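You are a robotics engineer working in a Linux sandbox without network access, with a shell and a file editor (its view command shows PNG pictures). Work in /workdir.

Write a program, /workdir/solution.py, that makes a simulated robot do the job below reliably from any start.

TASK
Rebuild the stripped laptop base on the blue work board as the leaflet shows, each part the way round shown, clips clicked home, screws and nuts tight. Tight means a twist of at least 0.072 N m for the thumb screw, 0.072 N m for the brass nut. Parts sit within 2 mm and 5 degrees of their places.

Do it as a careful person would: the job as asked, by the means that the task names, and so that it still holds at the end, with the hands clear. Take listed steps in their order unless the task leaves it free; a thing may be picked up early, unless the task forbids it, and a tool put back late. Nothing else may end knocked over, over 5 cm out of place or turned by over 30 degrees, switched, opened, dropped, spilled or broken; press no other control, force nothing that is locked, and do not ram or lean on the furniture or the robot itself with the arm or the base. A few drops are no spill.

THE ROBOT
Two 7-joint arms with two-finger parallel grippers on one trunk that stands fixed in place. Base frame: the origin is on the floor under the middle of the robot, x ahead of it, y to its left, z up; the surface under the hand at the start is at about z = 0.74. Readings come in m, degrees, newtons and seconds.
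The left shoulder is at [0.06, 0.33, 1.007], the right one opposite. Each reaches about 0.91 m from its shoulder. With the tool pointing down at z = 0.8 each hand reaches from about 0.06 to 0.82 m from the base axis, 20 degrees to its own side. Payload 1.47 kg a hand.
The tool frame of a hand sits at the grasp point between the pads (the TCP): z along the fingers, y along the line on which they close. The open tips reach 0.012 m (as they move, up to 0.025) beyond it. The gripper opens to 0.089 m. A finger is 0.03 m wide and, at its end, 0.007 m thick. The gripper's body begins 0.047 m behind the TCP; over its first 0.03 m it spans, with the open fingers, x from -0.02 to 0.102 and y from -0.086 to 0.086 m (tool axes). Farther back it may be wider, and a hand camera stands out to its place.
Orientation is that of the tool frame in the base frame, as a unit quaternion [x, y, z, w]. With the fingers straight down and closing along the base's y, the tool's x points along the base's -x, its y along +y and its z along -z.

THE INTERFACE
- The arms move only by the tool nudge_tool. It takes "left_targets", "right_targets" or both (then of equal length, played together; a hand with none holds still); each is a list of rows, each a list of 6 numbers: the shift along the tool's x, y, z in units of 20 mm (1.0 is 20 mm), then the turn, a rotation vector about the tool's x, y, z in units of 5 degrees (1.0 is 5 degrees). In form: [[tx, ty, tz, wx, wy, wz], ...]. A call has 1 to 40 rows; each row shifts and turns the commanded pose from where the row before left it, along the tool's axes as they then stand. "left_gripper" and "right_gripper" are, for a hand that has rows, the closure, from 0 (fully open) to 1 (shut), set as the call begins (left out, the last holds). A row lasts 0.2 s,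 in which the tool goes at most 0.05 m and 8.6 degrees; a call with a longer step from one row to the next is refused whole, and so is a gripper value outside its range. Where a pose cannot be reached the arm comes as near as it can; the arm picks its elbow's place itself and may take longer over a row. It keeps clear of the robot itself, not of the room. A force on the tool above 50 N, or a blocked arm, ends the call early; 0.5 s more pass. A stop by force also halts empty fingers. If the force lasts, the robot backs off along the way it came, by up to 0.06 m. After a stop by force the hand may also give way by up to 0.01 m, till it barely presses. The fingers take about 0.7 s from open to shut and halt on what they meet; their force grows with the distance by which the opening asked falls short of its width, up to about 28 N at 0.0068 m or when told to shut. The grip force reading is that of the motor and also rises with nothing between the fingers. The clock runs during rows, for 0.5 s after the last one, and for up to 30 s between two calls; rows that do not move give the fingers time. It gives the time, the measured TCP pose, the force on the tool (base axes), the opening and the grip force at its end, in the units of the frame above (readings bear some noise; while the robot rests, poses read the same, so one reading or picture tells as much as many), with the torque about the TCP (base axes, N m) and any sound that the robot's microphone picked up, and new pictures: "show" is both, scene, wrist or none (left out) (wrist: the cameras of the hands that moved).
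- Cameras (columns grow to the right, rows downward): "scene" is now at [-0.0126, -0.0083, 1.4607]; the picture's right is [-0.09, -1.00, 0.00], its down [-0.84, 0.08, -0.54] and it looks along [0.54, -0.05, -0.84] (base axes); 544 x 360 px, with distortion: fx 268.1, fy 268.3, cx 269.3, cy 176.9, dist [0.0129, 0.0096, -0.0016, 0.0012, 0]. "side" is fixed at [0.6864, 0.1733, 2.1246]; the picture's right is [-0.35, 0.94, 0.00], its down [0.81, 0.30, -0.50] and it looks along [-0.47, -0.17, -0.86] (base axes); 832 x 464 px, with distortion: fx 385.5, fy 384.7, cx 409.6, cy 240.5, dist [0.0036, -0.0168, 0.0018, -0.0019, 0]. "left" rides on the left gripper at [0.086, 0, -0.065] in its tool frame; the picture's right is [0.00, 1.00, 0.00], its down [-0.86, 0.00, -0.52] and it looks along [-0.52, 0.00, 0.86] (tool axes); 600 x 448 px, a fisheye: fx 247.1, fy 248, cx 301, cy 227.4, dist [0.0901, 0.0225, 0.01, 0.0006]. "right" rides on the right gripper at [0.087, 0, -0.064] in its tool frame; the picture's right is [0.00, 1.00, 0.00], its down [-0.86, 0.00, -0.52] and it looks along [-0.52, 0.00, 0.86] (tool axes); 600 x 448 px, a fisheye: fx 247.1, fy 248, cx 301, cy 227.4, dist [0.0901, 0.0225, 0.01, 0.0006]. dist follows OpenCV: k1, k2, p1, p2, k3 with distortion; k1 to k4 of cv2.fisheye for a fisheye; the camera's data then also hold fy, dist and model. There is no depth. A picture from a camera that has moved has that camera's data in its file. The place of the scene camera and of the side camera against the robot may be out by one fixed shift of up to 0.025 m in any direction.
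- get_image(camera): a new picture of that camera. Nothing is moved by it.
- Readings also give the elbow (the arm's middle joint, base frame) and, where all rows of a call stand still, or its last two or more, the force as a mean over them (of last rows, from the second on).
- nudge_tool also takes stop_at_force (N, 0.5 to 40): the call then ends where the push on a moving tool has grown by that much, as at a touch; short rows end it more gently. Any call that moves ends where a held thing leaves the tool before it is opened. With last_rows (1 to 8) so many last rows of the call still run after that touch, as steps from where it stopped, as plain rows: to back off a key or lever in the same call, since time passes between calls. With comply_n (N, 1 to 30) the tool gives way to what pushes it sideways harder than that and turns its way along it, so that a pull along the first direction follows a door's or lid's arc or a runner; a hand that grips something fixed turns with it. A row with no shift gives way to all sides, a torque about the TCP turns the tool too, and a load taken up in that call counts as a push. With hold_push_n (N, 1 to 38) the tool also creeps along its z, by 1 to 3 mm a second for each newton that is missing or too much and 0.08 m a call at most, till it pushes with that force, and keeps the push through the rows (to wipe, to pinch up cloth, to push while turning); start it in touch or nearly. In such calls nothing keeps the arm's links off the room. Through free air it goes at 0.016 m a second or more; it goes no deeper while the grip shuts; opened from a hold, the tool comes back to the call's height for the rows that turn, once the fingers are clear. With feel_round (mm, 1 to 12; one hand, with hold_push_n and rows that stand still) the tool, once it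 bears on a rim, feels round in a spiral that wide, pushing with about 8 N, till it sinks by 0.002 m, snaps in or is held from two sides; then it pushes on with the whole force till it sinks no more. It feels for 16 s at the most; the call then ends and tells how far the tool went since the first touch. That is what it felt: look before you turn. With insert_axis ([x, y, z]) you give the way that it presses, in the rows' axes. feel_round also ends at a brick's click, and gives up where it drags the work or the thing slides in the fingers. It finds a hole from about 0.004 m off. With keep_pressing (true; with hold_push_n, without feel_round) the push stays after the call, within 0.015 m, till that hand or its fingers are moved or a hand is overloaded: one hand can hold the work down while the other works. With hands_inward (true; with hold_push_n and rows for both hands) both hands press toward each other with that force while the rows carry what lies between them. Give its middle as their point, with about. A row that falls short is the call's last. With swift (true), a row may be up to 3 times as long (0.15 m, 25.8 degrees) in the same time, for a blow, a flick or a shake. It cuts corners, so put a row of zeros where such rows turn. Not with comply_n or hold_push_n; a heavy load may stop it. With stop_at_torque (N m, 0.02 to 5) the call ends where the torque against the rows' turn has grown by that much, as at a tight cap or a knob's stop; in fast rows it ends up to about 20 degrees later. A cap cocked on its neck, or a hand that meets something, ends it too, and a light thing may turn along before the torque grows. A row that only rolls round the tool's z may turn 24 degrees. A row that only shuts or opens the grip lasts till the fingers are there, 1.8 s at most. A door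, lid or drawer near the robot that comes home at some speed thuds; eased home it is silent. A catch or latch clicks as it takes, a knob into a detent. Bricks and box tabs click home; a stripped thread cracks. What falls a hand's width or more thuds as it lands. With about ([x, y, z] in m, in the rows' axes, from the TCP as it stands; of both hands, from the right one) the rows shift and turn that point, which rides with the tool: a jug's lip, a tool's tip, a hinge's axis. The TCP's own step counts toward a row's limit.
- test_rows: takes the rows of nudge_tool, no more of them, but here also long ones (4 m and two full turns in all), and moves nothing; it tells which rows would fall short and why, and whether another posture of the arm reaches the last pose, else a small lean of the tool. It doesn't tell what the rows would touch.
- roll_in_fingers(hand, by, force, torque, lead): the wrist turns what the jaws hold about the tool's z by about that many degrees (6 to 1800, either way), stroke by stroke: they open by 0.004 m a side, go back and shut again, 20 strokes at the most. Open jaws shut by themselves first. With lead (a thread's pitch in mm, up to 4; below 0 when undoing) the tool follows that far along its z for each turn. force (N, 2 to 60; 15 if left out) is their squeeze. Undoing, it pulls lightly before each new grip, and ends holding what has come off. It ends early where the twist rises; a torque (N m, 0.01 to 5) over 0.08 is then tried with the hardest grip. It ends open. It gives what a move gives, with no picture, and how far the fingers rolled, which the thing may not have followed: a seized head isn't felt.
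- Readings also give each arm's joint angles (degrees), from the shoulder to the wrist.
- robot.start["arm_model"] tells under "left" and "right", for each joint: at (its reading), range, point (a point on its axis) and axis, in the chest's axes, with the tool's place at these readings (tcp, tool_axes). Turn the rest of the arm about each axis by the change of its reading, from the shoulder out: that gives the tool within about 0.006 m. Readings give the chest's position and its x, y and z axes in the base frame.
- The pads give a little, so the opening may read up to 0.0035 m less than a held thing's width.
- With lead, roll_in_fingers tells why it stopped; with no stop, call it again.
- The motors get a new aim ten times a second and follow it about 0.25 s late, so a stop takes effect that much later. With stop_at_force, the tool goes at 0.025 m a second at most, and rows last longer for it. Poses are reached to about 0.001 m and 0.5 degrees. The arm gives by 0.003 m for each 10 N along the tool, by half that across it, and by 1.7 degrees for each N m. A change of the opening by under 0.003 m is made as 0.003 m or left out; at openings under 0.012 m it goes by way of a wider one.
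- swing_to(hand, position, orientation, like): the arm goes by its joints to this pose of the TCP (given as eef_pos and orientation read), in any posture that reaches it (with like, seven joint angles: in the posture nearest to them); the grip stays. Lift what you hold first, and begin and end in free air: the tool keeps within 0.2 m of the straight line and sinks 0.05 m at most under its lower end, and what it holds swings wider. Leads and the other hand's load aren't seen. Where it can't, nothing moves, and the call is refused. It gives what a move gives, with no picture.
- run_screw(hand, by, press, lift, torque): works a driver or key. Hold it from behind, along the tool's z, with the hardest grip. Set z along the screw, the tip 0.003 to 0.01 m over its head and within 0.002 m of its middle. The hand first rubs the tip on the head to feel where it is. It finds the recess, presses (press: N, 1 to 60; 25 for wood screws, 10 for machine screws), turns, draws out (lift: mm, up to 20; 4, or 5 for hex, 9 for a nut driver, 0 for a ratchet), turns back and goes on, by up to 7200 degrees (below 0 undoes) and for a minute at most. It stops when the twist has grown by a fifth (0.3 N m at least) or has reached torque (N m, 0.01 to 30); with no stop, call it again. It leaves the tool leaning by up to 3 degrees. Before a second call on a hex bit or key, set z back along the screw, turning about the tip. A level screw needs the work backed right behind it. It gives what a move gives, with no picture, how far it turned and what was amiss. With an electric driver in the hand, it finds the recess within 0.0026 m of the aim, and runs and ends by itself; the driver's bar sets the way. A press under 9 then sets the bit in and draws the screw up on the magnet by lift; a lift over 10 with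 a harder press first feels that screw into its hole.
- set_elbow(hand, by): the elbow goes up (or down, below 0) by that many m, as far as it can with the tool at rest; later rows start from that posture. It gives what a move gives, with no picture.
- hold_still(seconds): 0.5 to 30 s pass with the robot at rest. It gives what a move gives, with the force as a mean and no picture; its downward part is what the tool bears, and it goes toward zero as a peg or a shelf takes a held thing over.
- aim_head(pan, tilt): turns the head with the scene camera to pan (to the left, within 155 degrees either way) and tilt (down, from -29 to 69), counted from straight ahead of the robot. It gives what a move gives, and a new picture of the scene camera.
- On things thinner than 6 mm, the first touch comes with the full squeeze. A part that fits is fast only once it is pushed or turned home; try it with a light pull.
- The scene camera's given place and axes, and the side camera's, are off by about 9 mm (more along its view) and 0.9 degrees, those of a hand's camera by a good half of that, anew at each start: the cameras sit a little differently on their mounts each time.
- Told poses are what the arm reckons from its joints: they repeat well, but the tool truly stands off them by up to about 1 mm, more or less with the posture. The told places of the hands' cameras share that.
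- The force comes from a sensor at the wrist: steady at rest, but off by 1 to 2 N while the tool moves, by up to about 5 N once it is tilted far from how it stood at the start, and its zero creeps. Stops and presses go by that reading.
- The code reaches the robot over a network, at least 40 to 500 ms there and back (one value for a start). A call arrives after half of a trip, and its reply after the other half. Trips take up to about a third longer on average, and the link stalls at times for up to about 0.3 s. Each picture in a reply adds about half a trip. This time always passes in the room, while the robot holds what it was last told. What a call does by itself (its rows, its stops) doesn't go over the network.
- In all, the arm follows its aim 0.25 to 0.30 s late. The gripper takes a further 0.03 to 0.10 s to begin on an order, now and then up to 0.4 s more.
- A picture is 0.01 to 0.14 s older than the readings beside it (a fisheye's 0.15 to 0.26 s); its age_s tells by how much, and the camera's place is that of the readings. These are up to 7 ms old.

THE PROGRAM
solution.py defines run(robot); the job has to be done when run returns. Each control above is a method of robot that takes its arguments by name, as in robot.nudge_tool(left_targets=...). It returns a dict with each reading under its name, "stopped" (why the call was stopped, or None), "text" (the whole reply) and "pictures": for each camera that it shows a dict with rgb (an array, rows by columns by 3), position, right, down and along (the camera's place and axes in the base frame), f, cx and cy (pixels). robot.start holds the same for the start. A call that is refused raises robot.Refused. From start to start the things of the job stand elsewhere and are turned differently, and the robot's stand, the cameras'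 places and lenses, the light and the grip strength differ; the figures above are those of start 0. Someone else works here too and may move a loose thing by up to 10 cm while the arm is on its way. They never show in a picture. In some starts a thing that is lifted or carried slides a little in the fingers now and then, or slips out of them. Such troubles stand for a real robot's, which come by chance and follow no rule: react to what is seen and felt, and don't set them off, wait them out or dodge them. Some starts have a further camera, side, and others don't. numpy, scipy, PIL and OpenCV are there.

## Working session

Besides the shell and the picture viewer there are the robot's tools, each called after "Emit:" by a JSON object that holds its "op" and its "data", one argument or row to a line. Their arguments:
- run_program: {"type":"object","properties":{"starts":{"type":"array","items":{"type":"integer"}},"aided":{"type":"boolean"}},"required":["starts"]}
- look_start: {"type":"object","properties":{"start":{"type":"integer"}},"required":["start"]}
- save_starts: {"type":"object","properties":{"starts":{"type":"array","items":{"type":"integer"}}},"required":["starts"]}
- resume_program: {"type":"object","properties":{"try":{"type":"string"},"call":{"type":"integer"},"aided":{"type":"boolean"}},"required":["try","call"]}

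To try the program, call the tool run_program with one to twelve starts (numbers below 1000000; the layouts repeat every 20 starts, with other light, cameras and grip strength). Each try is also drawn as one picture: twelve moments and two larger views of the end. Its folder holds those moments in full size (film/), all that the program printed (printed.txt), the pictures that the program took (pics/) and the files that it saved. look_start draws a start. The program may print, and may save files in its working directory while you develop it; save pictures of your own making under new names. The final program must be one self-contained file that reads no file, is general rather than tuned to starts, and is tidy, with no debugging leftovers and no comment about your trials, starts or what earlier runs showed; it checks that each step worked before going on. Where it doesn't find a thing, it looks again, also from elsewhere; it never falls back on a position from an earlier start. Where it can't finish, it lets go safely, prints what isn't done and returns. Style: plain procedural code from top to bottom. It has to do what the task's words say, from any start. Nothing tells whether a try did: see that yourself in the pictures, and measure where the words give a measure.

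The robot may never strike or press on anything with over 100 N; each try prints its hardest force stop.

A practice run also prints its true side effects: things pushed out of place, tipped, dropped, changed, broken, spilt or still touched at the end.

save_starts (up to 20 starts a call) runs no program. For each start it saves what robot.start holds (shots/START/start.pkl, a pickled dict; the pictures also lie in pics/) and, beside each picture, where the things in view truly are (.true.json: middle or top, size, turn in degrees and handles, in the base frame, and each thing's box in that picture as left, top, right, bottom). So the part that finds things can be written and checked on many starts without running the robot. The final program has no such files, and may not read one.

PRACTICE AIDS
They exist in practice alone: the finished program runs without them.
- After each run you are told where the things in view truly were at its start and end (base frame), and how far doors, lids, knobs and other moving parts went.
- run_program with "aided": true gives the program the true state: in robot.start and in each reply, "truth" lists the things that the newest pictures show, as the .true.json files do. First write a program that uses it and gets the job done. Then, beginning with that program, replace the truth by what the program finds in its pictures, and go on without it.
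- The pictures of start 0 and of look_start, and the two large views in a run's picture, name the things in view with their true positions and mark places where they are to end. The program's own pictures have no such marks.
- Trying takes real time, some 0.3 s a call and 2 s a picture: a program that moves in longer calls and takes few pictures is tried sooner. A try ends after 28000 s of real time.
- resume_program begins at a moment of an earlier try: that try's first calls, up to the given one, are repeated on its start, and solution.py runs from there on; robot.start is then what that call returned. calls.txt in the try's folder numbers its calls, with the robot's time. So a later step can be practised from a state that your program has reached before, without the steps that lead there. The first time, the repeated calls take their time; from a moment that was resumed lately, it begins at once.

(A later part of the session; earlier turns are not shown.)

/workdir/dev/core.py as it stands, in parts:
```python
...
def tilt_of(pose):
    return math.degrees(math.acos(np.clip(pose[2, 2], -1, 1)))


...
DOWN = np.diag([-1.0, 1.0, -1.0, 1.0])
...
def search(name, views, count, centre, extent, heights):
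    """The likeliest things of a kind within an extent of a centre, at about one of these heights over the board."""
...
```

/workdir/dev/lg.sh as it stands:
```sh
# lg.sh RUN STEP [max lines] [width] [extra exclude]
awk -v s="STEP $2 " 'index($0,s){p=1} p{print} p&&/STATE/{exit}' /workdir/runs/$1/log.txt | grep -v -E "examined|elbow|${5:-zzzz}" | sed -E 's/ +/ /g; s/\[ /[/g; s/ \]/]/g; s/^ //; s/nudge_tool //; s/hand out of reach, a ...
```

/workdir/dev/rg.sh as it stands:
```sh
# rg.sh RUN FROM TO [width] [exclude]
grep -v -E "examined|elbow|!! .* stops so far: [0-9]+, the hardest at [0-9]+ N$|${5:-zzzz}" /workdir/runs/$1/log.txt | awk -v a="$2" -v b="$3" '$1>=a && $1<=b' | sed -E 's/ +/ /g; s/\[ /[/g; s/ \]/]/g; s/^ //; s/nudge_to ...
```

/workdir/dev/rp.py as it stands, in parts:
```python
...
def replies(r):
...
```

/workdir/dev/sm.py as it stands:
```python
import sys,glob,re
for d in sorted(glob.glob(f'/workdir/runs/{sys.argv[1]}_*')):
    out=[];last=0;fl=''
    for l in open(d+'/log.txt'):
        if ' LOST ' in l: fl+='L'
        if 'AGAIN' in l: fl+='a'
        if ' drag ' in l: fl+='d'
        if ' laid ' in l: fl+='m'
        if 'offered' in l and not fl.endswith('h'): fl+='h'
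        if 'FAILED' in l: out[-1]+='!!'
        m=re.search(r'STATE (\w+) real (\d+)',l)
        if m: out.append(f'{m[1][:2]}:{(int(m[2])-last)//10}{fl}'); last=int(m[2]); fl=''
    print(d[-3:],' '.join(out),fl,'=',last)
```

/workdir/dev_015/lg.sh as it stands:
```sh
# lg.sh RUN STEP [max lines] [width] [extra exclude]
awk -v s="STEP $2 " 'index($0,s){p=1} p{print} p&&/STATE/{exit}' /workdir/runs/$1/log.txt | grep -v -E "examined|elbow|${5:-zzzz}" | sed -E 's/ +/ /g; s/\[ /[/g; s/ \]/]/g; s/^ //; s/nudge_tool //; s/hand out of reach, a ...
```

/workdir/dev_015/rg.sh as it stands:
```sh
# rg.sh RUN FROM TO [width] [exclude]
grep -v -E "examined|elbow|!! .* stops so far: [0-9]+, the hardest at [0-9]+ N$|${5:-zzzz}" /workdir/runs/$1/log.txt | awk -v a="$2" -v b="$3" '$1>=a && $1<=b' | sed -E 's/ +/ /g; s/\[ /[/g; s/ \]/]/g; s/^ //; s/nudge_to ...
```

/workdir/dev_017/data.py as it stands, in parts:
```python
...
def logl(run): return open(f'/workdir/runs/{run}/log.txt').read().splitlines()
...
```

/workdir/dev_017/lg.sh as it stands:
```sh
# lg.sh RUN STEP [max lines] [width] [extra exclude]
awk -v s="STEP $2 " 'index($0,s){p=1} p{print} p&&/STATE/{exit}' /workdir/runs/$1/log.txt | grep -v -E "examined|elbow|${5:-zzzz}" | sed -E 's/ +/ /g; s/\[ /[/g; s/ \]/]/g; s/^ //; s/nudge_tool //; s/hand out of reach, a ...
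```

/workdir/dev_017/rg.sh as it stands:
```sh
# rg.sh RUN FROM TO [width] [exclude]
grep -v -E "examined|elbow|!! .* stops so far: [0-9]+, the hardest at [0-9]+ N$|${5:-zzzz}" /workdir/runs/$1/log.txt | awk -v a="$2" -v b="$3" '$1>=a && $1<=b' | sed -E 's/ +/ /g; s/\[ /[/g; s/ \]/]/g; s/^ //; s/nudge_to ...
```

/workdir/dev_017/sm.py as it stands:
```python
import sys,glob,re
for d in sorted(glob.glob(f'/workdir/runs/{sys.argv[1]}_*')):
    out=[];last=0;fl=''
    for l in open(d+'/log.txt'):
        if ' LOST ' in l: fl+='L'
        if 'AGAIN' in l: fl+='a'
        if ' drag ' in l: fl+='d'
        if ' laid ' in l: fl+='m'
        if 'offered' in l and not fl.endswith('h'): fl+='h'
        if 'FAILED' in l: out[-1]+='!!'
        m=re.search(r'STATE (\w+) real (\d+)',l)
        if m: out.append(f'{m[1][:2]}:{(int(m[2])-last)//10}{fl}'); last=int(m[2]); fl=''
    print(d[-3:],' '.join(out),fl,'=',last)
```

```bash
cd /workdir/dev; for r in 017_start142 017_start148 017_start149 017_start144 017_start147 017_start152 017_start155 017_start158 017_start140 015_start120 015_start122; do echo "== $r"; sh lg.sh $r 9 400 400 | grep -E " (set|sweep) | edge .* [0-9]\.[0-9]+ \[" | sed -E 's/stopped in row.*(where it stopped|as far as[^0-9]*|of the row[^0-9]*|along as [a-z ,.;]*)/T /' | grep -E " set |sweep|\] [0-9]\.[0-9]0 \[" | cut -c1-260 | head -9; done
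```

```text
== 017_start142
454 p141 928.7 set T 0.75 [-0.5 -0.4 0.9] [37.4 60.6 0.2 52.9 -0.3 66.4 65.2]
462 p141 952.3 sweep -9 61 151
464 p141 958.4 set None 0.38 [-1.2 0. 2.9] [26.4 61.8 21. 53.9 -19.9 67.5 -66.7]
492 p141 1064.1 edge 90.84 [-0.68 -1.36 3.2] 4.00 [-1.2 -1.1 5.] [0.06 -0.02 0.02]
496 p141 1071.1 set T 0.55 [-0.5 -0.5 0.7] [24.8 64.2 27.6 50.8 -26.2 70.1 -110.]
500 p141 1081.1 sweep -9 61 151
502 p141 1087.7 set T 0.48 [-0.7 -0.5 1.5] [27.1 61.8 19.7 53.4 -18.6 67.5 -67.6]
504 p141 1092.4 edge 7.97 [0.97 -0.27 3.05] 4.00 [0.2 -0.5 2.] [0.02 -0.13 0.03]
== 017_start148
921 p357 2363.3 set T 0.57 [0.5 0.3 0.3] [58.2 42.9 -31.2 91.8 26.3 52.8 104.1]
929 p357 2387.7 sweep 9 172 259
931 p357 2396.5 set T 0.36 [0.3 0.5 0.4] [35. 39.7 -1.4 90.4 1.2 50. -35.8]
951 p357 2469.4 edge 86.65 [0.51 -0.54 2.9] 0.00 [-0.9 -1.4 5.4] [-0.08 0.21 -0.01]
955 p357 2476.9 set T 0.67 [0.8 0.2 -0.3] [41. 38.5 -9.2 92.7 7.5 49.5 3.2]
959 p357 2485.3 sweep 9 172 259
961 p357 2494.2 set T 0.26 [1. 0.4 0.] [34.4 39.5 -0.6 90.8 0.4 49.6 -35.]
== 017_start149
419 p125 877.4 set T 1.02 [-0.3 0.2 0.9] [56.9 36.1 -36.4 105.5 28.1 47.9 101.8]
427 p125 903.6 sweep 9 181 268
429 p125 913.0 set T 0.71 [-0.1 0.1 0.7] [31.5 31.3 -6.7 105.1 4.7 43.8 -46.7]
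467 p125 1050.0 edge 7.62 [-0.04 -0.46 3.13] 3.80 [-1.5 0.5 2.9] [-0.1 0.06 -0.02]
471 p125 1057.1 set T 1.32 [0.1 0.2 0.5] [19.4 29.9 5.7 107. -4. 43.1 -77.6]
475 p125 1065.0 sweep 9 181 268
477 p125 1074.1 set T 0.71 [-0.2 0.5 0.4] [26.3 31.2 -1.1 104.9 0.8 44.2 -44.3]
== 017_start144
373 p115 901.2 set T 1.20 [0. 0.3 0.3] [79.3 32.8 -42.9 113.7 31.2 45.3 99.]
381 p115 927.0 sweep 9 166 253
383 p115 932.9 set T 0.82 [0.2 0.2 0.] [52.2 27. -13.1 112.8 9. 41.3 -35.1]
== 017_start147
430 p134 1028.8 set T 0.82 [-0.5 0.4 0.9] [49.6 50.4 -27.3 76.9 24.3 58.6 107.4]
438 p134 1057.8 sweep 9 175 262
440 p134 1067.1 set T 0.30 [-0.5 0.2 1.] [29.4 48.4 3. 75.3 -2.5 56.4 -36.5]
== 017_start152
425 p141 896.3 set T 1.34 [-0.4 -0.1 -0.7] [58.4 43.3 -31.8 91.4 27.2 53.3 103.7]
433 p141 922.9 sweep 9 172 259
435 p141 931.6 set T 0.72 [-0.4 0.1 -0.7] [36.2 40. -3.1 90. 2.8 50.2 -36.7]
== 017_start155
377 p117 802.2 set T 0.28 [-0.6 0. 0.7] [46.7 44.8 -26. 86.1 22.4 54.4 107.]
383 p117 819.9 sweep 9 178 265
385 p117 828.9 set T 0.27 [-0.7 0. 0.2] [22.8 43.1 6.3 84.9 -5.4 52.2 -37.9]
== 017_start158
395 p126 817.2 set T 1.14 [0.2 0.6 0.4] [69.6 43. -36.6 94.5 30.6 52.9 101.5]
403 p126 841.8 sweep 9 166 253
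405 p126 850.3 set T 0.76 [-0.1 0.2 0.2] [47.3 38.4 -8.3 93.3 6.6 49. -33.3]
== 017_start140
387 p120 837.5 set T 0.90 [0.5 -0.1 0.4] [59. 25.3 -38. 121.7 23.7 40.6 103.1]
395 p120 866.1 sweep 9 181 271
397 p120 875.0 set T 0.78 [0.4 0.2 0.6] [32. 21.4 -9.4 121.3 5.2 37.7 -48.8]
== 015_start120
100 p027 219.6 set None -1.23 [-0.2 -0.1 0.] [59.1 25.4 -37.9 122.1 24.1 39.8 103.2]
108 p027 245.1 sweep 9 184 271
110 p027 254.4 set T 0.65 [0. 0. 0.3] [34.2 21.5 -11.6 121.4 6.6 37.6 -51.3]
166 p027 452.0 set T 1.27 [-0.5 0.1 0.4] [20.6 20. 1.4 122.6 -1. 37.7 -79.3]
170 p027 460.1 sweep 9 184 271
172 p027 468.9 set T 0.75 [-0.1 0.1 0.5] [28.8 21.1 -6.1 121.6 3.5 37.3 -49.2]
== 015_start122
79 p022 155.5 set T 0.43 [0. 0. 0.] [50.7 44. -35.2 92.1 29.7 53.7 102.3]
87 p022 181.4 sweep 9 181 268
89 p022 190.7 set T 0.44 [0.3 0.3 0.3] [27.6 39. -5.2 92. 4.3 49.1 -46.4]
115 p022 286.2 edge 21.31 [0.49 -6.13 3.16] 9.60 [0.6 0.5 1.] [-0.09 0.05 0.]
125 p022 300.5 set T 0.43 [0.2 0.3 0.4] [23.7 37.4 -1.1 94.1 0.9 48.1 -61.3]
129 p022 308.9 sweep 9 181 268
131 p022 318.3 set T 0.44 [0.3 0.5 0.1] [26.6 39. -3.9 91.9 3. 49.1 -45.5]
```

```bash
cd /workdir/dev; cat > t.py <<'E'
from data import *
import collections
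def blocks(run):
    txt=open(f'/workdir/runs/{run}/replies.txt').read()
    out={}
    for m in re.finditer(r'#(\d+) (\w+) (.*?)\n(.*?)(?=\n#\d+ |\Z)',txt,re.S): out[int(m[1])]=(m[2],m[3],m[4])
    return out
def val(t,k): 
    m=re.search(k+r': (\[.*?\]|[-\d.]+)',t); return np.array(json.loads(m[1]))
S=collections.defaultdict(list)
for run in sorted(glob.glob('/workdir/runs/01[67]_start*')):
    run=run.split('/')[-1]
    L=logl(run); B=blocks(run)
    steps=[(int(l.split()[0]),' '.join(l.split()[5:])) for l in L if ' STEP ' in l]
    for n,(c,a,t) in B.items():
        if "'stop_at_force': 12" in a:
            h='left' if 'left_targets' in a else 'right'
            name=[s for k,s in steps if k<=n][-1]
            f=val(t,h+'_force'); 
            tilt=tilt_of(np.block([[Rotation.from_quat(val(t,h+'_orientation')).as_matrix(),np.zeros((3,1))],[np.zeros((1,3)),np.ones((1,1))]])@DOWN)
            S[name].append((round(f[2],1),run[1:3]+run[-3:],n,round(tilt),round(float(np.hypot(*f[:2])),1),'stopped' in t))
for k,v in S.items():
    v.sort(); print(k,len(v),'median',v[len(v)//2][0],'low',v[:3],'high',v[-1])
E
python t.py; sh lg.sh 017_start156 8 700 200 | grep -A14 -E "^4[5-9][0-9] .*(shut|FAST)" | head -30 | cut -c1-180
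```

```text
mainboard 20 median -1.4 low [(np.float64(-2.1), '17148', 780, 0, 0.7, False), (np.float64(-2.0), '17158', 281, 0, 0.4, False), (np.float64(-1.8), '17154', 840, 0, 1.0, False)] high (np.float64(-0.9), '17142', 259, 0, 0.4, False)
screw 84 median -0.2 low [(np.float64(-5.3), '17156', 638, 0, 0.4, False), (np.float64(-5.1), '17156', 1323, 0, 1.1, False), (np.float64(-1.5), '17154', 1401, 1, 1.4, False)] high (np.float64(0.5), '17148', 893, 0, 1.1, False)
speaker 40 median -0.2 low [(np.float64(-0.8), '16122', 118, 0, 0.2, False), (np.float64(-0.7), '16122', 103, 0, 0.4, False), (np.float64(-0.7), '17144', 101, 0, 0.6, False)] high (np.float64(0.4), '17142', 146, 0, 0.5, False)
fan 14 median -0.4 low [(np.float64(-1.7), '16122', 200, 0, 0.3, False), (np.float64(-1.3), '16122', 183, 16, 0.1, False), (np.float64(-0.6), '17140', 56, 0, 0.3, False)] high (np.float64(0.0), '17152', 56, 11, 0.8, False)
drive 16 median -0.6 low [(np.float64(-1.3), '17154', 126, 1, 0.4, False), (np.float64(-1.0), '17144', 122, 0, 0.4, False), (np.float64(-1.0), '17148', 125, 0, 0.7, False)] high (np.float64(0.5), '16122', 242, 11, 0.4, False)
switch card 15 median -0.2 low [(np.float64(-0.8), '17144', 148, 0, 0.7, False), (np.float64(-0.7), '17152', 178, 0, 0.6, False), (np.float64(-0.6), '17148', 149, 0, 0.6, False)] high (np.float64(1.0), '16122', 281, 0, 0.4, False)
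port card 15 median -0.3 low [(np.float64(-1.1), '17144', 169, 0, 0.7, False), (np.float64(-0.7), '17154', 173, 0, 0.3, False), (np.float64(-0.5), '16124', 146, 0, 0.8, False)] high (np.float64(1.6), '16122', 317, 25, 0.5, False)
jack 37 median -0.2 low [(np.float64(-1.2), '17144', 198, 0, 0.4, False), (np.float64(-1.1), '17144', 230, 0, 0.3, False), (np.float64(-0.7), '17147', 222, 0, 0.4, False)] high (np.float64(1.2), '16122', 362, 0, 0.9, False)
processor 31 median -0.4 low [(np.float64(-1.8), '17144', 448, 0, 0.4, False), (np.float64(-1.1), '17156', 1384, 0, 1.0, False), (np.float64(-1.0), '17156', 1356, 0, 1.1, False)] high (np.float64(0.6), '17149', 501, 0, 0.4, False)
heat sink 17 median -0.9 low [(np.float64(-2.0), '17158', 488, 12, 0.7, False), (np.float64(-1.5), '17142', 757, 0, 0.1, False), (np.float64(-1.5), '17152', 535, 0, 1.1, False)] high (np.float64(-0.1), '17149', 536, 8, 0.1, False)
memory 24 median -0.4 low [(np.float64(-2.3), '17144', 598, 0, 0.4, False), (np.float64(-1.1), '17155', 595, 0, 0.4, False), (np.float64(-0.9), '16133', 131, 11, 0.3, False)] high (np.float64(1.2), '17149', 709, 0, 0.4, False)
nut 39 median -0.3 low [(np.float64(-1.0), '17155', 524, 0, 0.7, False), (np.float64(-1.0), '17158', 556, 3, 0.4, False), (np.float64(-0.9), '17152', 667, 0, 0.8, False)] high (np.float64(0.6), '17140', 528, 0, 0.5, False)
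cell 15 median -0.5 low [(np.float64(-2.2), '17144', 649, 0, 0.7, False), (np.float64(-1.6), '16133', 190, 21, 0.4, False), (np.float64(-1.1), '17147', 673, 0, 0.8, False)] high (np.float64(1.0), '17149', 759, 0, 0.6, False)
radio card 9 median -0.5 low [(np.float64(-1.2), '17152', 814, 0, 1.3, False), (np.float64(-0.7), '17142', 940, 0, 0.5, False), (np.float64(-0.7), '17148', 1217, 0, 0.5, False)] high (np.float64(0.9), '17149', 784, 0, 0.6, False)
battery 9 median -3.2 low [(np.float64(-5.1), '17144', 704, 0, 0.6, False), (np.float64(-4.2), '17147', 724, 0, 0.7, False), (np.float64(-3.7), '17140', 746, 0, 1.3, False)] high (np.float64(-2.3), '17142', 965, 1, 1.2, False)
495 p112 1317.3 shut [[-0.39 -0.5 0.26] r[0.1 0.1 -0.2]] 4.50 [0.7 0.4 -0.1] 0.0
501 p114 1325.0 plan right hand over [[0. -0. -20.03] r[-0. -0. 90.]] 21.37 0.80 False False
503 p115 1330.2 plan right hand over [[0. -21.44 -10.4] r[-69.3 69.3 69.3]] 21.37 7.25 False False
505 p116 1333.4 plan right hand over [[-0.21 -21.44 -10.4] r[-68.9 69.6 68.9]] 21.37 7.26 False False
507 p116 1338.4 down 0.36 [0.23 -0.32 -0.36] 22.10 [-0.4 0.5 -0.2]
508 p116 1339.6 shut [[-0.12 0.13 0.06] r[-0. 0.2 0.]] 3.60 [0.3 0.2 -0.6] 0.0
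514 p118 1347.3 plan right hand over [[-0. -0. -20.03] r[0. 0. 90.]] 21.37 0.79 False False
516 p119 1352.9 plan right hand over [[-0. -21.44 -10.4] r[-69.3 69.3 69.3]] 21.37 14.20 False False
518 p120 1356.1 AGAIN
523 p122 1369.6 plan left hand over [[-0.22 -21.44 -10.4] r[-68.9 69.6 68.9]] 21.37 14.91 False False
525 p123 1376.2 plan left hand over [[-0.37 -21.44 -10.4] r[-68.6 69.7 68.6]] 21.37 14.29 False False
527 p123 1381.2 down -0.03 [0.06 0.59 0.03] 21.30 [-1.6 0.4 -0.8]
528 p123 1382.6 shut [[-0.29 -0.31 -0.32] r[-0.1 -0.1 -0.1]] 4.50 [-1.3 0.4 -0.8] 0.1
530 p123 1385.3 change [469.81 94.32 750.88] 0.16
535 p125 1397.6 plan right move [[-6. -21.79 2.2] r[-90. -0. 0.]] 23.80 28.02 False False
```

```bash
cd /workdir/dev; cat > t.py <<'E'
from data import *
for kind in ('screw','nut'):
  for run in sorted(glob.glob('/workdir/runs/01[567]_start*')):
    run=run.split('/')[-1]
    L=logl(run); name=None; s=''
    for l in L:
        w=l.split()
        if len(w)<4: continue
        if w[3]=='STEP':
            if s: print(run[1:3],run[-3:],s[:230])
            name=' '.join(w[5:]); s=''; k=w[4]
        if name!=kind: continue
        nums=[float(x) for x in re.findall(r'-?\d+\.?\d*',' '.join(w[4:]))]
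        if w[3]=='touch': s+=f' |{k} T{nums[2]:.1f}'
        if w[3]=='felt': s+=f' F{nums[2]:.1f}({math.hypot(*nums[:2]):.1f})'
        if w[3]=='pulled': s+=f' P{-nums[8]:.1f}'
        if w[3]=='CHECK': s+=f' C{nums[2]:.1f},{math.hypot(*nums[3:5]):.0f}'
        if w[3] in('LOST','slip','laid'): s+=' '+w[3]
    if s: print(run[1:3],run[-3:],s[:230])
E
python t.py | awk '{k=$1" "$2; $1="";$2=""; if(k==p) printf "%s", $0; else printf "\n%s%s",k,$0; p=k}'
```

```text
15 120  laid slip |9 T3.2 P4.6
15 122  slip |9 T2.4 P3.9
15 132  LOST
15 134  LOST slip |9 T60.6 F53.5(110.5) slip |9 T67.8 F53.4(117.6) laid slip |9 T27.2 F5.8(21.7) slip |9 T31.3 F6.5(10.6) laid slip |9 T3.0 P3.7
16 120  slip |8 T-0.1 P-0.0 C-0.9,0 C-1.0,0 C-1.6,1
16 123  laid slip |9 T2.6 P3.8
16 129  slip |8 T2.9 P5.0
16 134  LOST LOST LOST laid laid slip |8 T3.7 F1.8(0.8) P5.2
17 140  laid slip |8 T4.8 F2.8(0.7) P4.1  slip |9 T1.7 P4.4
17 142  slip |8 T1.9 P4.0  slip |9 T5.5 F0.9(6.4) P0.1 C-1.1,0 slip |9 T2.6 P-0.0 C-0.0,1 laid slip |9 T6.2 C1.8,1
17 144  slip |8 T3.4 F0.9(3.4) P3.4  slip |9 T3.9 F2.4(0.3) P2.9
17 145  slip |8 T3.1 P4.5 C-0.3,1 C-0.3,0
17 147  slip |8 T4.4 F1.0(0.9) P4.2  LOST slip |9 T1.9 P3.3
17 148  laid slip |8 T3.6 F1.9(0.2) P4.9  slip |9 T2.6 P4.6
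17 149  slip |8 T3.5 F2.3(0.3) P4.7  laid laid slip |9 T2.7 P3.9
17 152  slip |8 T5.2 F2.3(1.1) P4.5  slip |9 T4.2 F2.5(1.3) P2.4
17 154  slip |8 T3.1 P-0.0 C1.7,0 laid laid LOST laid slip |8 T11.3 F5.6(4.8) slip |8 T11.3 F5.7(2.5) laid slip |8 T11.2 F5.3(3.4) slip |8 T11.0 F5.3(2.8) laid  slip |9 T2.3 P5.5
17 155  slip |8 T3.0 P4.2  slip |9 T4.4 F3.2(1.1) P1.1 C1.7,1
17 156  laid slip |8 T2.7 P6.3 LOST  LOST
17 158  slip |8 T6.0 C1.3,0  slip |9 T4.5 F1.5(0.4) P2.8
15 123  slip |12 T3.0 P2.1
16 129  slip |12 T4.1 P4.3  laid slip |13 T4.8 F4.7(0.4) slip |13 T3.7 P3.5
16 132  laid slip |12 T4.3 F4.0(1.6) P2.5  slip |13 T3.8 P1.9
16 134  LOST laid slip |12 T4.5 F4.3(0.5) slip |12 T7.2 F3.6(1.0) P2.4
17 140  slip |12 T3.7 P5.2  slip |13 T6.4 F3.1(1.3) P5.3
17 142  slip |12 T3.6 P4.9  slip |13 T3.2 P5.3
17 144  slip |12 T3.1 P6.8  slip |13 T3.6 P5.1
17 147  slip |12 T3.3 P6.3  slip |13 T3.2 P4.5
17 148  slip |12 T3.0 P4.9  laid slip |13 T3.0 P5.2
17 149  slip |12 T3.8 P5.6  laid slip |13 T3.5 P4.1
17 152  laid slip |12 T-4.0 P7.2  slip |13 T3.6 P5.8
17 155  slip |12 T3.6 P5.1  |13 T3.6 P5.9
17 158  slip |12 T3.7 P4.7  slip |13 T3.5 P6.3
```

```bash
cd /workdir/dev; sh rg.sh 017_start142 464 505 150 | grep -v stroke | tail -42; python sm.py 017 | cut -c1-260 | head -30
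```

```text
464 p141 958.4 set None 0.38 [-1.2 0. 2.9] [26.4 61.8 21. 53.9 -19.9 67.5 -66.7]
465 p141 960.8 back 150.80 [-0.7 -0.2 0.4] [0.08 -0.09 0.01]
466 p141 965.3 edge 90.59 [-0.36 0.09 0.66] 12.40 [0.2 0.5 3.2] [0.09 -0.08 0.01]
467 p141 969 back 150.59 [-0.8 -0.1 0.2] [0.09 -0.03 -0.01]
468 p141 973.1 edge 90.49 [0.45 -0.33 -0.74] 12.40 [-2.5 1.4 0.5] [0.05 -0.06 -0.02]
469 p141 976.9 back 150.76 [-1.2 0.6 0.4] [0.09 0. 0.]
470 p141 980.6 edge 90.69 [0.13 -0.49 0.38] 12.00 [-2.4 -0.7 2.7] [0.08 -0.03 -0.01]
471 p141 984.3 back 150.78 [-0.3 0.2 0.7] [0.04 -0.03 0.01]
472 p141 988 edge 90.80 [-0.38 -0.18 -0.61] 12.00 [-2.1 1.7 0.9] [0.09 -0.08 -0.02]
473 p141 991.8 back 150.45 [-0.7 -0.3 0.5] [0.1 -0.07 0.02]
474 p141 995.7 edge 90.53 [0.75 0.07 -0.27] 12.00 [-1.9 1.6 0.3] [0.04 -0.04 0.]
475 p141 999.4 back 150.98 [-1.2 0.7 2.3] [0.06 -0.06 -0.01]
476 p141 1004.3 !! the torque grew by the amount asked; 
476 p141 1004.3 edge 90.61 [-1.17 -0.79 1.36] 12.00 [-0.5 0.4 1.3] [-0.09 -0.08 0.03]
477 p141 1008 back 150.55 [-0.4 -0.4 0.3] [0.06 -0.03 0.01]
478 p141 1011.8 edge 90.61 [0.04 -0.01 -0.03] 12.00 [0.7 -0.9 1.] [0.04 -0.06 0.04]
479 p141 1015.5 back 150.85 [-0.9 0.1 0.5] [0.14 -0.06 0.]
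480 p141 1019.2 edge 90.80 [-0.38 -0.08 -0.28] 12.00 [-3. 0.4 0.7] [0. -0.05 0.]
481 p141 1023 back 150.58 [-0.2 -0.1 0.8] [0.03 -0.03 0.02]
482 p141 1026.7 edge 90.70 [-0.07 -0.19 -0.58] 12.00 [-3.8 0.9 0.5] [0.09 -0.02 -0.01]
483 p141 1030.4 back 150.66 [-0.2 0.1 0.3] [0.1 -0.04 0.02]
484 p141 1034.1 edge 90.66 [-0.67 -0.39 -0.08] 12.00 [-3.6 0. 3.8] [0.05 0.04 0.01]
485 p141 1038.1 back 150.41 [-0.1 0.3 0.3] [0.09 -0.05 0.02]
486 p141 1041.8 edge 90.56 [-0.56 -0.21 -0.61] 12.00 [-3.1 0.7 0.3] [0.07 -0.08 -0.02]
487 p141 1045.5 back 150.74 [-0.6 -0.4 0.3] [0.05 -0.07 0.01]
488 p141 1049.2 edge 90.58 [-0.06 -0.31 -0.61] 12.00 [-3.1 1.5 0.4] [0.13 -0.06 -0.01]
489 p141 1052.8 back 150.73 [0.1 0.7 0.7] [0.05 -0.06 0.01]
490 p141 1056.5 edge 90.56 [-0.56 -0.21 -0.7] 12.00 [-2.2 -0.6 0.5] [0.04 -0.07 0.02]
491 p141 1060.2 back 150.99 [-0.4 0.7 0.] [0.09 -0.08 0.]
492 p141 1064.1 edge 90.84 [-0.68 -1.36 3.2] 4.00 [-1.2 -1.1 5.] [0.06 -0.02 0.02]
496 p141 1071.1 set the force on the tool changed by as much as was asked; the commanded pose now lies on the row's line, as far along as the tool got
500 p141 1081.1 sweep -9 61 151
502 p141 1087.7 set the force on the tool changed by as much as was asked; the commanded pose now lies on the row's line, as far along as the tool got
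503 p141 1090 back 150.86 [-1.4 0.7 3.3] [0.03 -0.05 0.]
504 p141 1092.4 !! the held thing left the tool; 
504 p141 1092.4 edge 7.97 [0.97 -0.27 3.05] 4.00 [0.2 -0.5 2.] [0.02 -0.13 0.03]
140 st:51 0:23 1:30a 2:14 3:25 4:11 5:10 6:23 7:9 8:146mh 9:123h 10:11 11:21LLL 12:66 13:79 14:15 15:19 16:28L 17:17 18:36  = 7669
142 st:55 0:29 1:15 2:44hm 3:15 4:11 5:8 6:11 7:9 8:75h 9:238hmhaaaaa!! 10:12 11:10 12:65 13:62 14:13 15:14 16:16 17:14 18:19  = 7433
144 st:59 0:25 1:16 2:16 3:28 4:12 5:13 6:37hm 7:14 8:84h 9:143h 10:15 11:22 12:62 13:70 14:16 15:16 16:17 17:17 18:36  = 7242
145 st:41 0:19 1:13 2:14 3:14 4:11 5:10 6:45hm 7:10 haa = 1807
147 st:52 0:26 1:15 2:15 3:15 4:14 5:12 6:69mhm 7:9 8:94h 9:102Lh 10:16 11:12 12:55 13:60 14:22 15:18 16:18 17:18 18:48  = 6998
148 st:54 0:29 1:12 2:13 3:13 4:10 5:11 6:352ma!! 7:7 8:97mh 9:124ah 10:18 11:15 12:65 13:65m 14:17 15:12 16:12 17:13 18:14  = 9624
149 st:56 0:22 1:13 2:15 3:15 4:11 5:12 6:43hm 7:9 8:88h 9:170mhmh 10:12 11:29LL 12:68 13:99mh 14:21 15:16 16:19 17:22 18:25  = 7721
152 st:52 0:22 1:13 2:14 3:32L 4:11 5:11 6:25 7:10 8:103h 9:137ah 10:25L 11:12 12:90hmh 13:66 14:17 15:15 16:30am 17:16 18:19  = 7283
154 st:60 0:28 1:14 2:18 3:28 4:11 5:13 6:420ma!! 7:12 8:392hmhmhLdddddaaaahmamam!! aaah = 10017
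155 st:52 0:29 1:41hm 2:14 3:23 4:9 5:7 6:23 7:12 8:72h 9:93h 10:11 11:10 12:59 13:54 14:19 15:15 16:15 17:14 18:21  = 6031
156 st:56 0:25 1:13 2:16 3:15 4:20 5:11 6:29 7:10 8:632mhaaaaLadaaaaaa!! 9:199aaaddaaaaaL!! amLddd = 10311
158 st:45 0:23 1:13 2:14 3:15 4:12 5:11 6:59mhm 7:9 8:77h 9:134h 10:14 11:15 12:64 13:70 14:23 15:23 16:19 17:14 18:17  = 6798
```

```bash
cd /workdir/dev; cat ed.py; sed -n 34,115p devhead.py | grep -v "^SPOTS" | cut -c1-190; grep -n "DEV\|true_place" p*.py | cut -c1-120
```

```text
import re
def sub(f,a,b):
    s=open(f).read(); assert s.count(a)==1,(f,s.count(a),a[:60]); open(f,'w').write(s.replace(a,b))
def fun(f,name,new):
    s=open(f).read(); i=s.index(f'\ndef {name}(')+1; m=re.search(r'\n\n\n(?=\S)',s[i:]); j=i+m.start() if m else len(s.rstrip())
    open(f,'w').write(s[:i]+new.strip('\n')+s[j:] if new else s[:i]+s[j+3:])
    world.update(robot=robot, readings=dict(robot.start), mounts={}, rays={}, aims={}, failed=[], upset=False, snapped=False, slipped=False)
    if state:
        state = pickle.loads(zlib.decompress(base64.b64decode(state)))
        DEV.update(state.pop("dev"), t0=time.time()); world["readings"].setdefault("arm_model", state.pop("arm_model")); world.update(state)
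def layout(robot):
    things = robot.start.get("truth") or []
    things = things["things"] if isinstance(things, dict) else things
    seen = [np.array(t["centre"][:2]) * 1000 for t in things]
    costs = [sum(min(30, min(math.dist(p, q) for q in SPOTS[L])) for p in seen) for L in range(20)]
    note("LAYOUT", int(np.argmin(costs)), np.sort(costs)[:3], len(seen))
    return int(np.argmin(costs))
_bring = bring
def bring(thing, plan, pose):
    rng = DEV.setdefault("rng", np.random.default_rng(int(abs(thing["pose"][0, 3]) * 1000)))
    hand = plan["hand"]
    if DEV.get("drops", 0) < 1 or tilt_of(pose @ DOWN) > 20 or plan["purpose"] != "put": return _bring(thing, plan, pose)
    DEV["drops"] -= 1
    move({hand: [aim_of(hand) @ shift(0, 0, -12)]}, stride=4)
    if not still_held(thing, plan): return False
    if wound_up(hand) or flipped(hand): unwind(hand)
    stops = skimming(pose, thing, plan)
    inside = [i for i, s in enumerate(stops) if np.all(np.abs((inverse(world["base"]["pose"]) @ s)[:2, 3]) < [120, 165])] or [len(stops) - 1]
    k = max(int(rng.choice(inside)) - 1, 1)
    move({hand: stops[:k]}, stride=25)
    move({hand: stops[k:k + 2] or stops[-1:]}, {hand: min(plan["width"] + 8, FULL_GAP)}, stride=12, rest=1)
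    note("DROPPED", thing["name"], (inverse(world["base"]["pose"]) @ tool_pose(hand) @ plan["grip"])[:3, 3])
    return still_held(thing, plan)
_do_step = do_step
def do_step(step):
    DEV["drops"] = int(DEV.get("p", 0))
    return _do_step(step)
def fake_flip(i):
    """Turns a part over by the hand-over, to practise on it."""
    step = STEPS[i]; name = step[0]; note("FLIP", name); world.update(upset=False, failed=[])
    thing = next_part(step, iter(())); plan = approach(thing, seat_of(step))
    if plan is None: return
    corners = corners_of(SHAPES[name]); top = corners[:, 2].max() + corners[:, 2].min()
    F = shift(0, 0, top) @ turn("x", 180); keep = SHAPES[name]
    SHAPES[name] = [dict(s, corners=carry(F, s["corners"]), middle=carry(F, s["middle"]), normals=s["normals"] @ F[:3, :3].T, limits=s["limits"] + (s["normals"] @ F[:3, :3].T) @ F[:3, 3],
        edges=[(carry(F, e[0]), carry(F, e[1]), F[:3, :3] @ e[2], F[:3, :3] @ e[3], e[4]) for e in s["edges"]]) for s in keep]
    try:
        thing["pose"] = thing["pose"] @ F
        plan = plan_grasp(thing, seat_of(step), [plan["hand"]]); hand = plan["hand"]
        note("flip plan", plan["purpose"], plan["held"], plan["cost"])
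        travel(hand, plan["tool"] @ shift(0, 0, -19), plan["gap"], height=62)
        if plan["purpose"] == "hand over": move_part(thing, step, plan)
    finally:
        SHAPES[name] = keep; thing["pose"] = thing["pose"] @ F
    DEV["upset"] = True; save_state(f"flip{i}")
_next_part = next_part
def next_part(step, leads):
    if DEV.pop("upset", None): world["upset"] = True
    return _next_part(step, leads)
def show_underside(i):
    step = STEPS[i]; thing = next_part(step, iter(())); plan = approach(thing, seat_of(step)); note("SHOW", step[0])
    if plan and take(thing, plan):
        giver = plan["hand"]; taker = other_hand(giver)
        if bring(thing, plan, shift(430, 0, level_of_board() + 190) @ turn("z", 90 * side_of(giver)) @ DOWN @ turn("y", 90)):
            travel(taker, tool_pose(giver) @ shift(0, 0, 90) @ turn("x", 180) @ shift(-45, 0, 0), FULL_GAP); look(taker); park(taker)
            lay_down(thing, plan, seat_of(step))
def pinch_trials(i, variants):
    step = STEPS[i]; seat = world["base"]["pose"]; world.update(upset=False, failed=[])
    thing = next_part(step, iter(()))
    for preload, squeezes in variants:
        DEV.update(preload=preload, squeezes=squeezes); world["failed"] = []; thing.update(fumbles=0, misses=0)
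        plan = approach(thing, seat)
        if plan is None: note("TRIAL lost"); return
        ok = take(thing, plan)
        if ok: lay_down(thing, plan, seat)
        kept = ok and not thing.pop("lost", False)
        note("TRIAL", step[0], preload, squeezes, "grounded", plan["grounded"], "took", ok, "kept", kept)
        thing["fallen"] = not kept
    DEV.pop("preload"); DEV.pop("squeezes")
def measure_twist(hand, point, offset):
    set_gap(hand, 16.5); stay(hand, 2); f0, m0 = reading(hand, "force"), reading(hand, "moment")
    set_gap(hand, 10); out = []
    for angle in (0, 3, 3):
        play({hand: [aim_of(hand)] + [aim_of(hand) @ shift(-offset, 0, 0) @ turn("z", angle * k / 2) @ shift(offset, 0, 0) for k in (1, 2)]})
        f, m = reading(hand, "force") - f0, reading(hand, "moment") - m0
        out.append((m[2], (m + np.cross((tool_pose(hand)[:3, 3] - point) / 1000, f))[2]))
    note("TWIST", np.ravel(out) * 100)
p9_handle.py:143:        move({hand: [pushed(hand, start, DEV.get("preload", 1.5))]})
p9_handle.py:144:        note("preload", DEV.get("preload"), reading(hand, "force"))
p9_handle.py:145:    for squeeze in DEV.get("squeezes", (2, 8)) if thing["name"] in LIGHTLY_HELD else (8,):
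p9_handle.py:380:    note("CHECK", name, inverse(seat_of(step)) @ sighting["pose"], sighting["agreement"], sighting["rat
p9_handle.py:482:    if height > 6.6 or DEV.get("edge"):
p9_handle.py:483:        run_down(hand, point, DEV.get("edge", 3))
```

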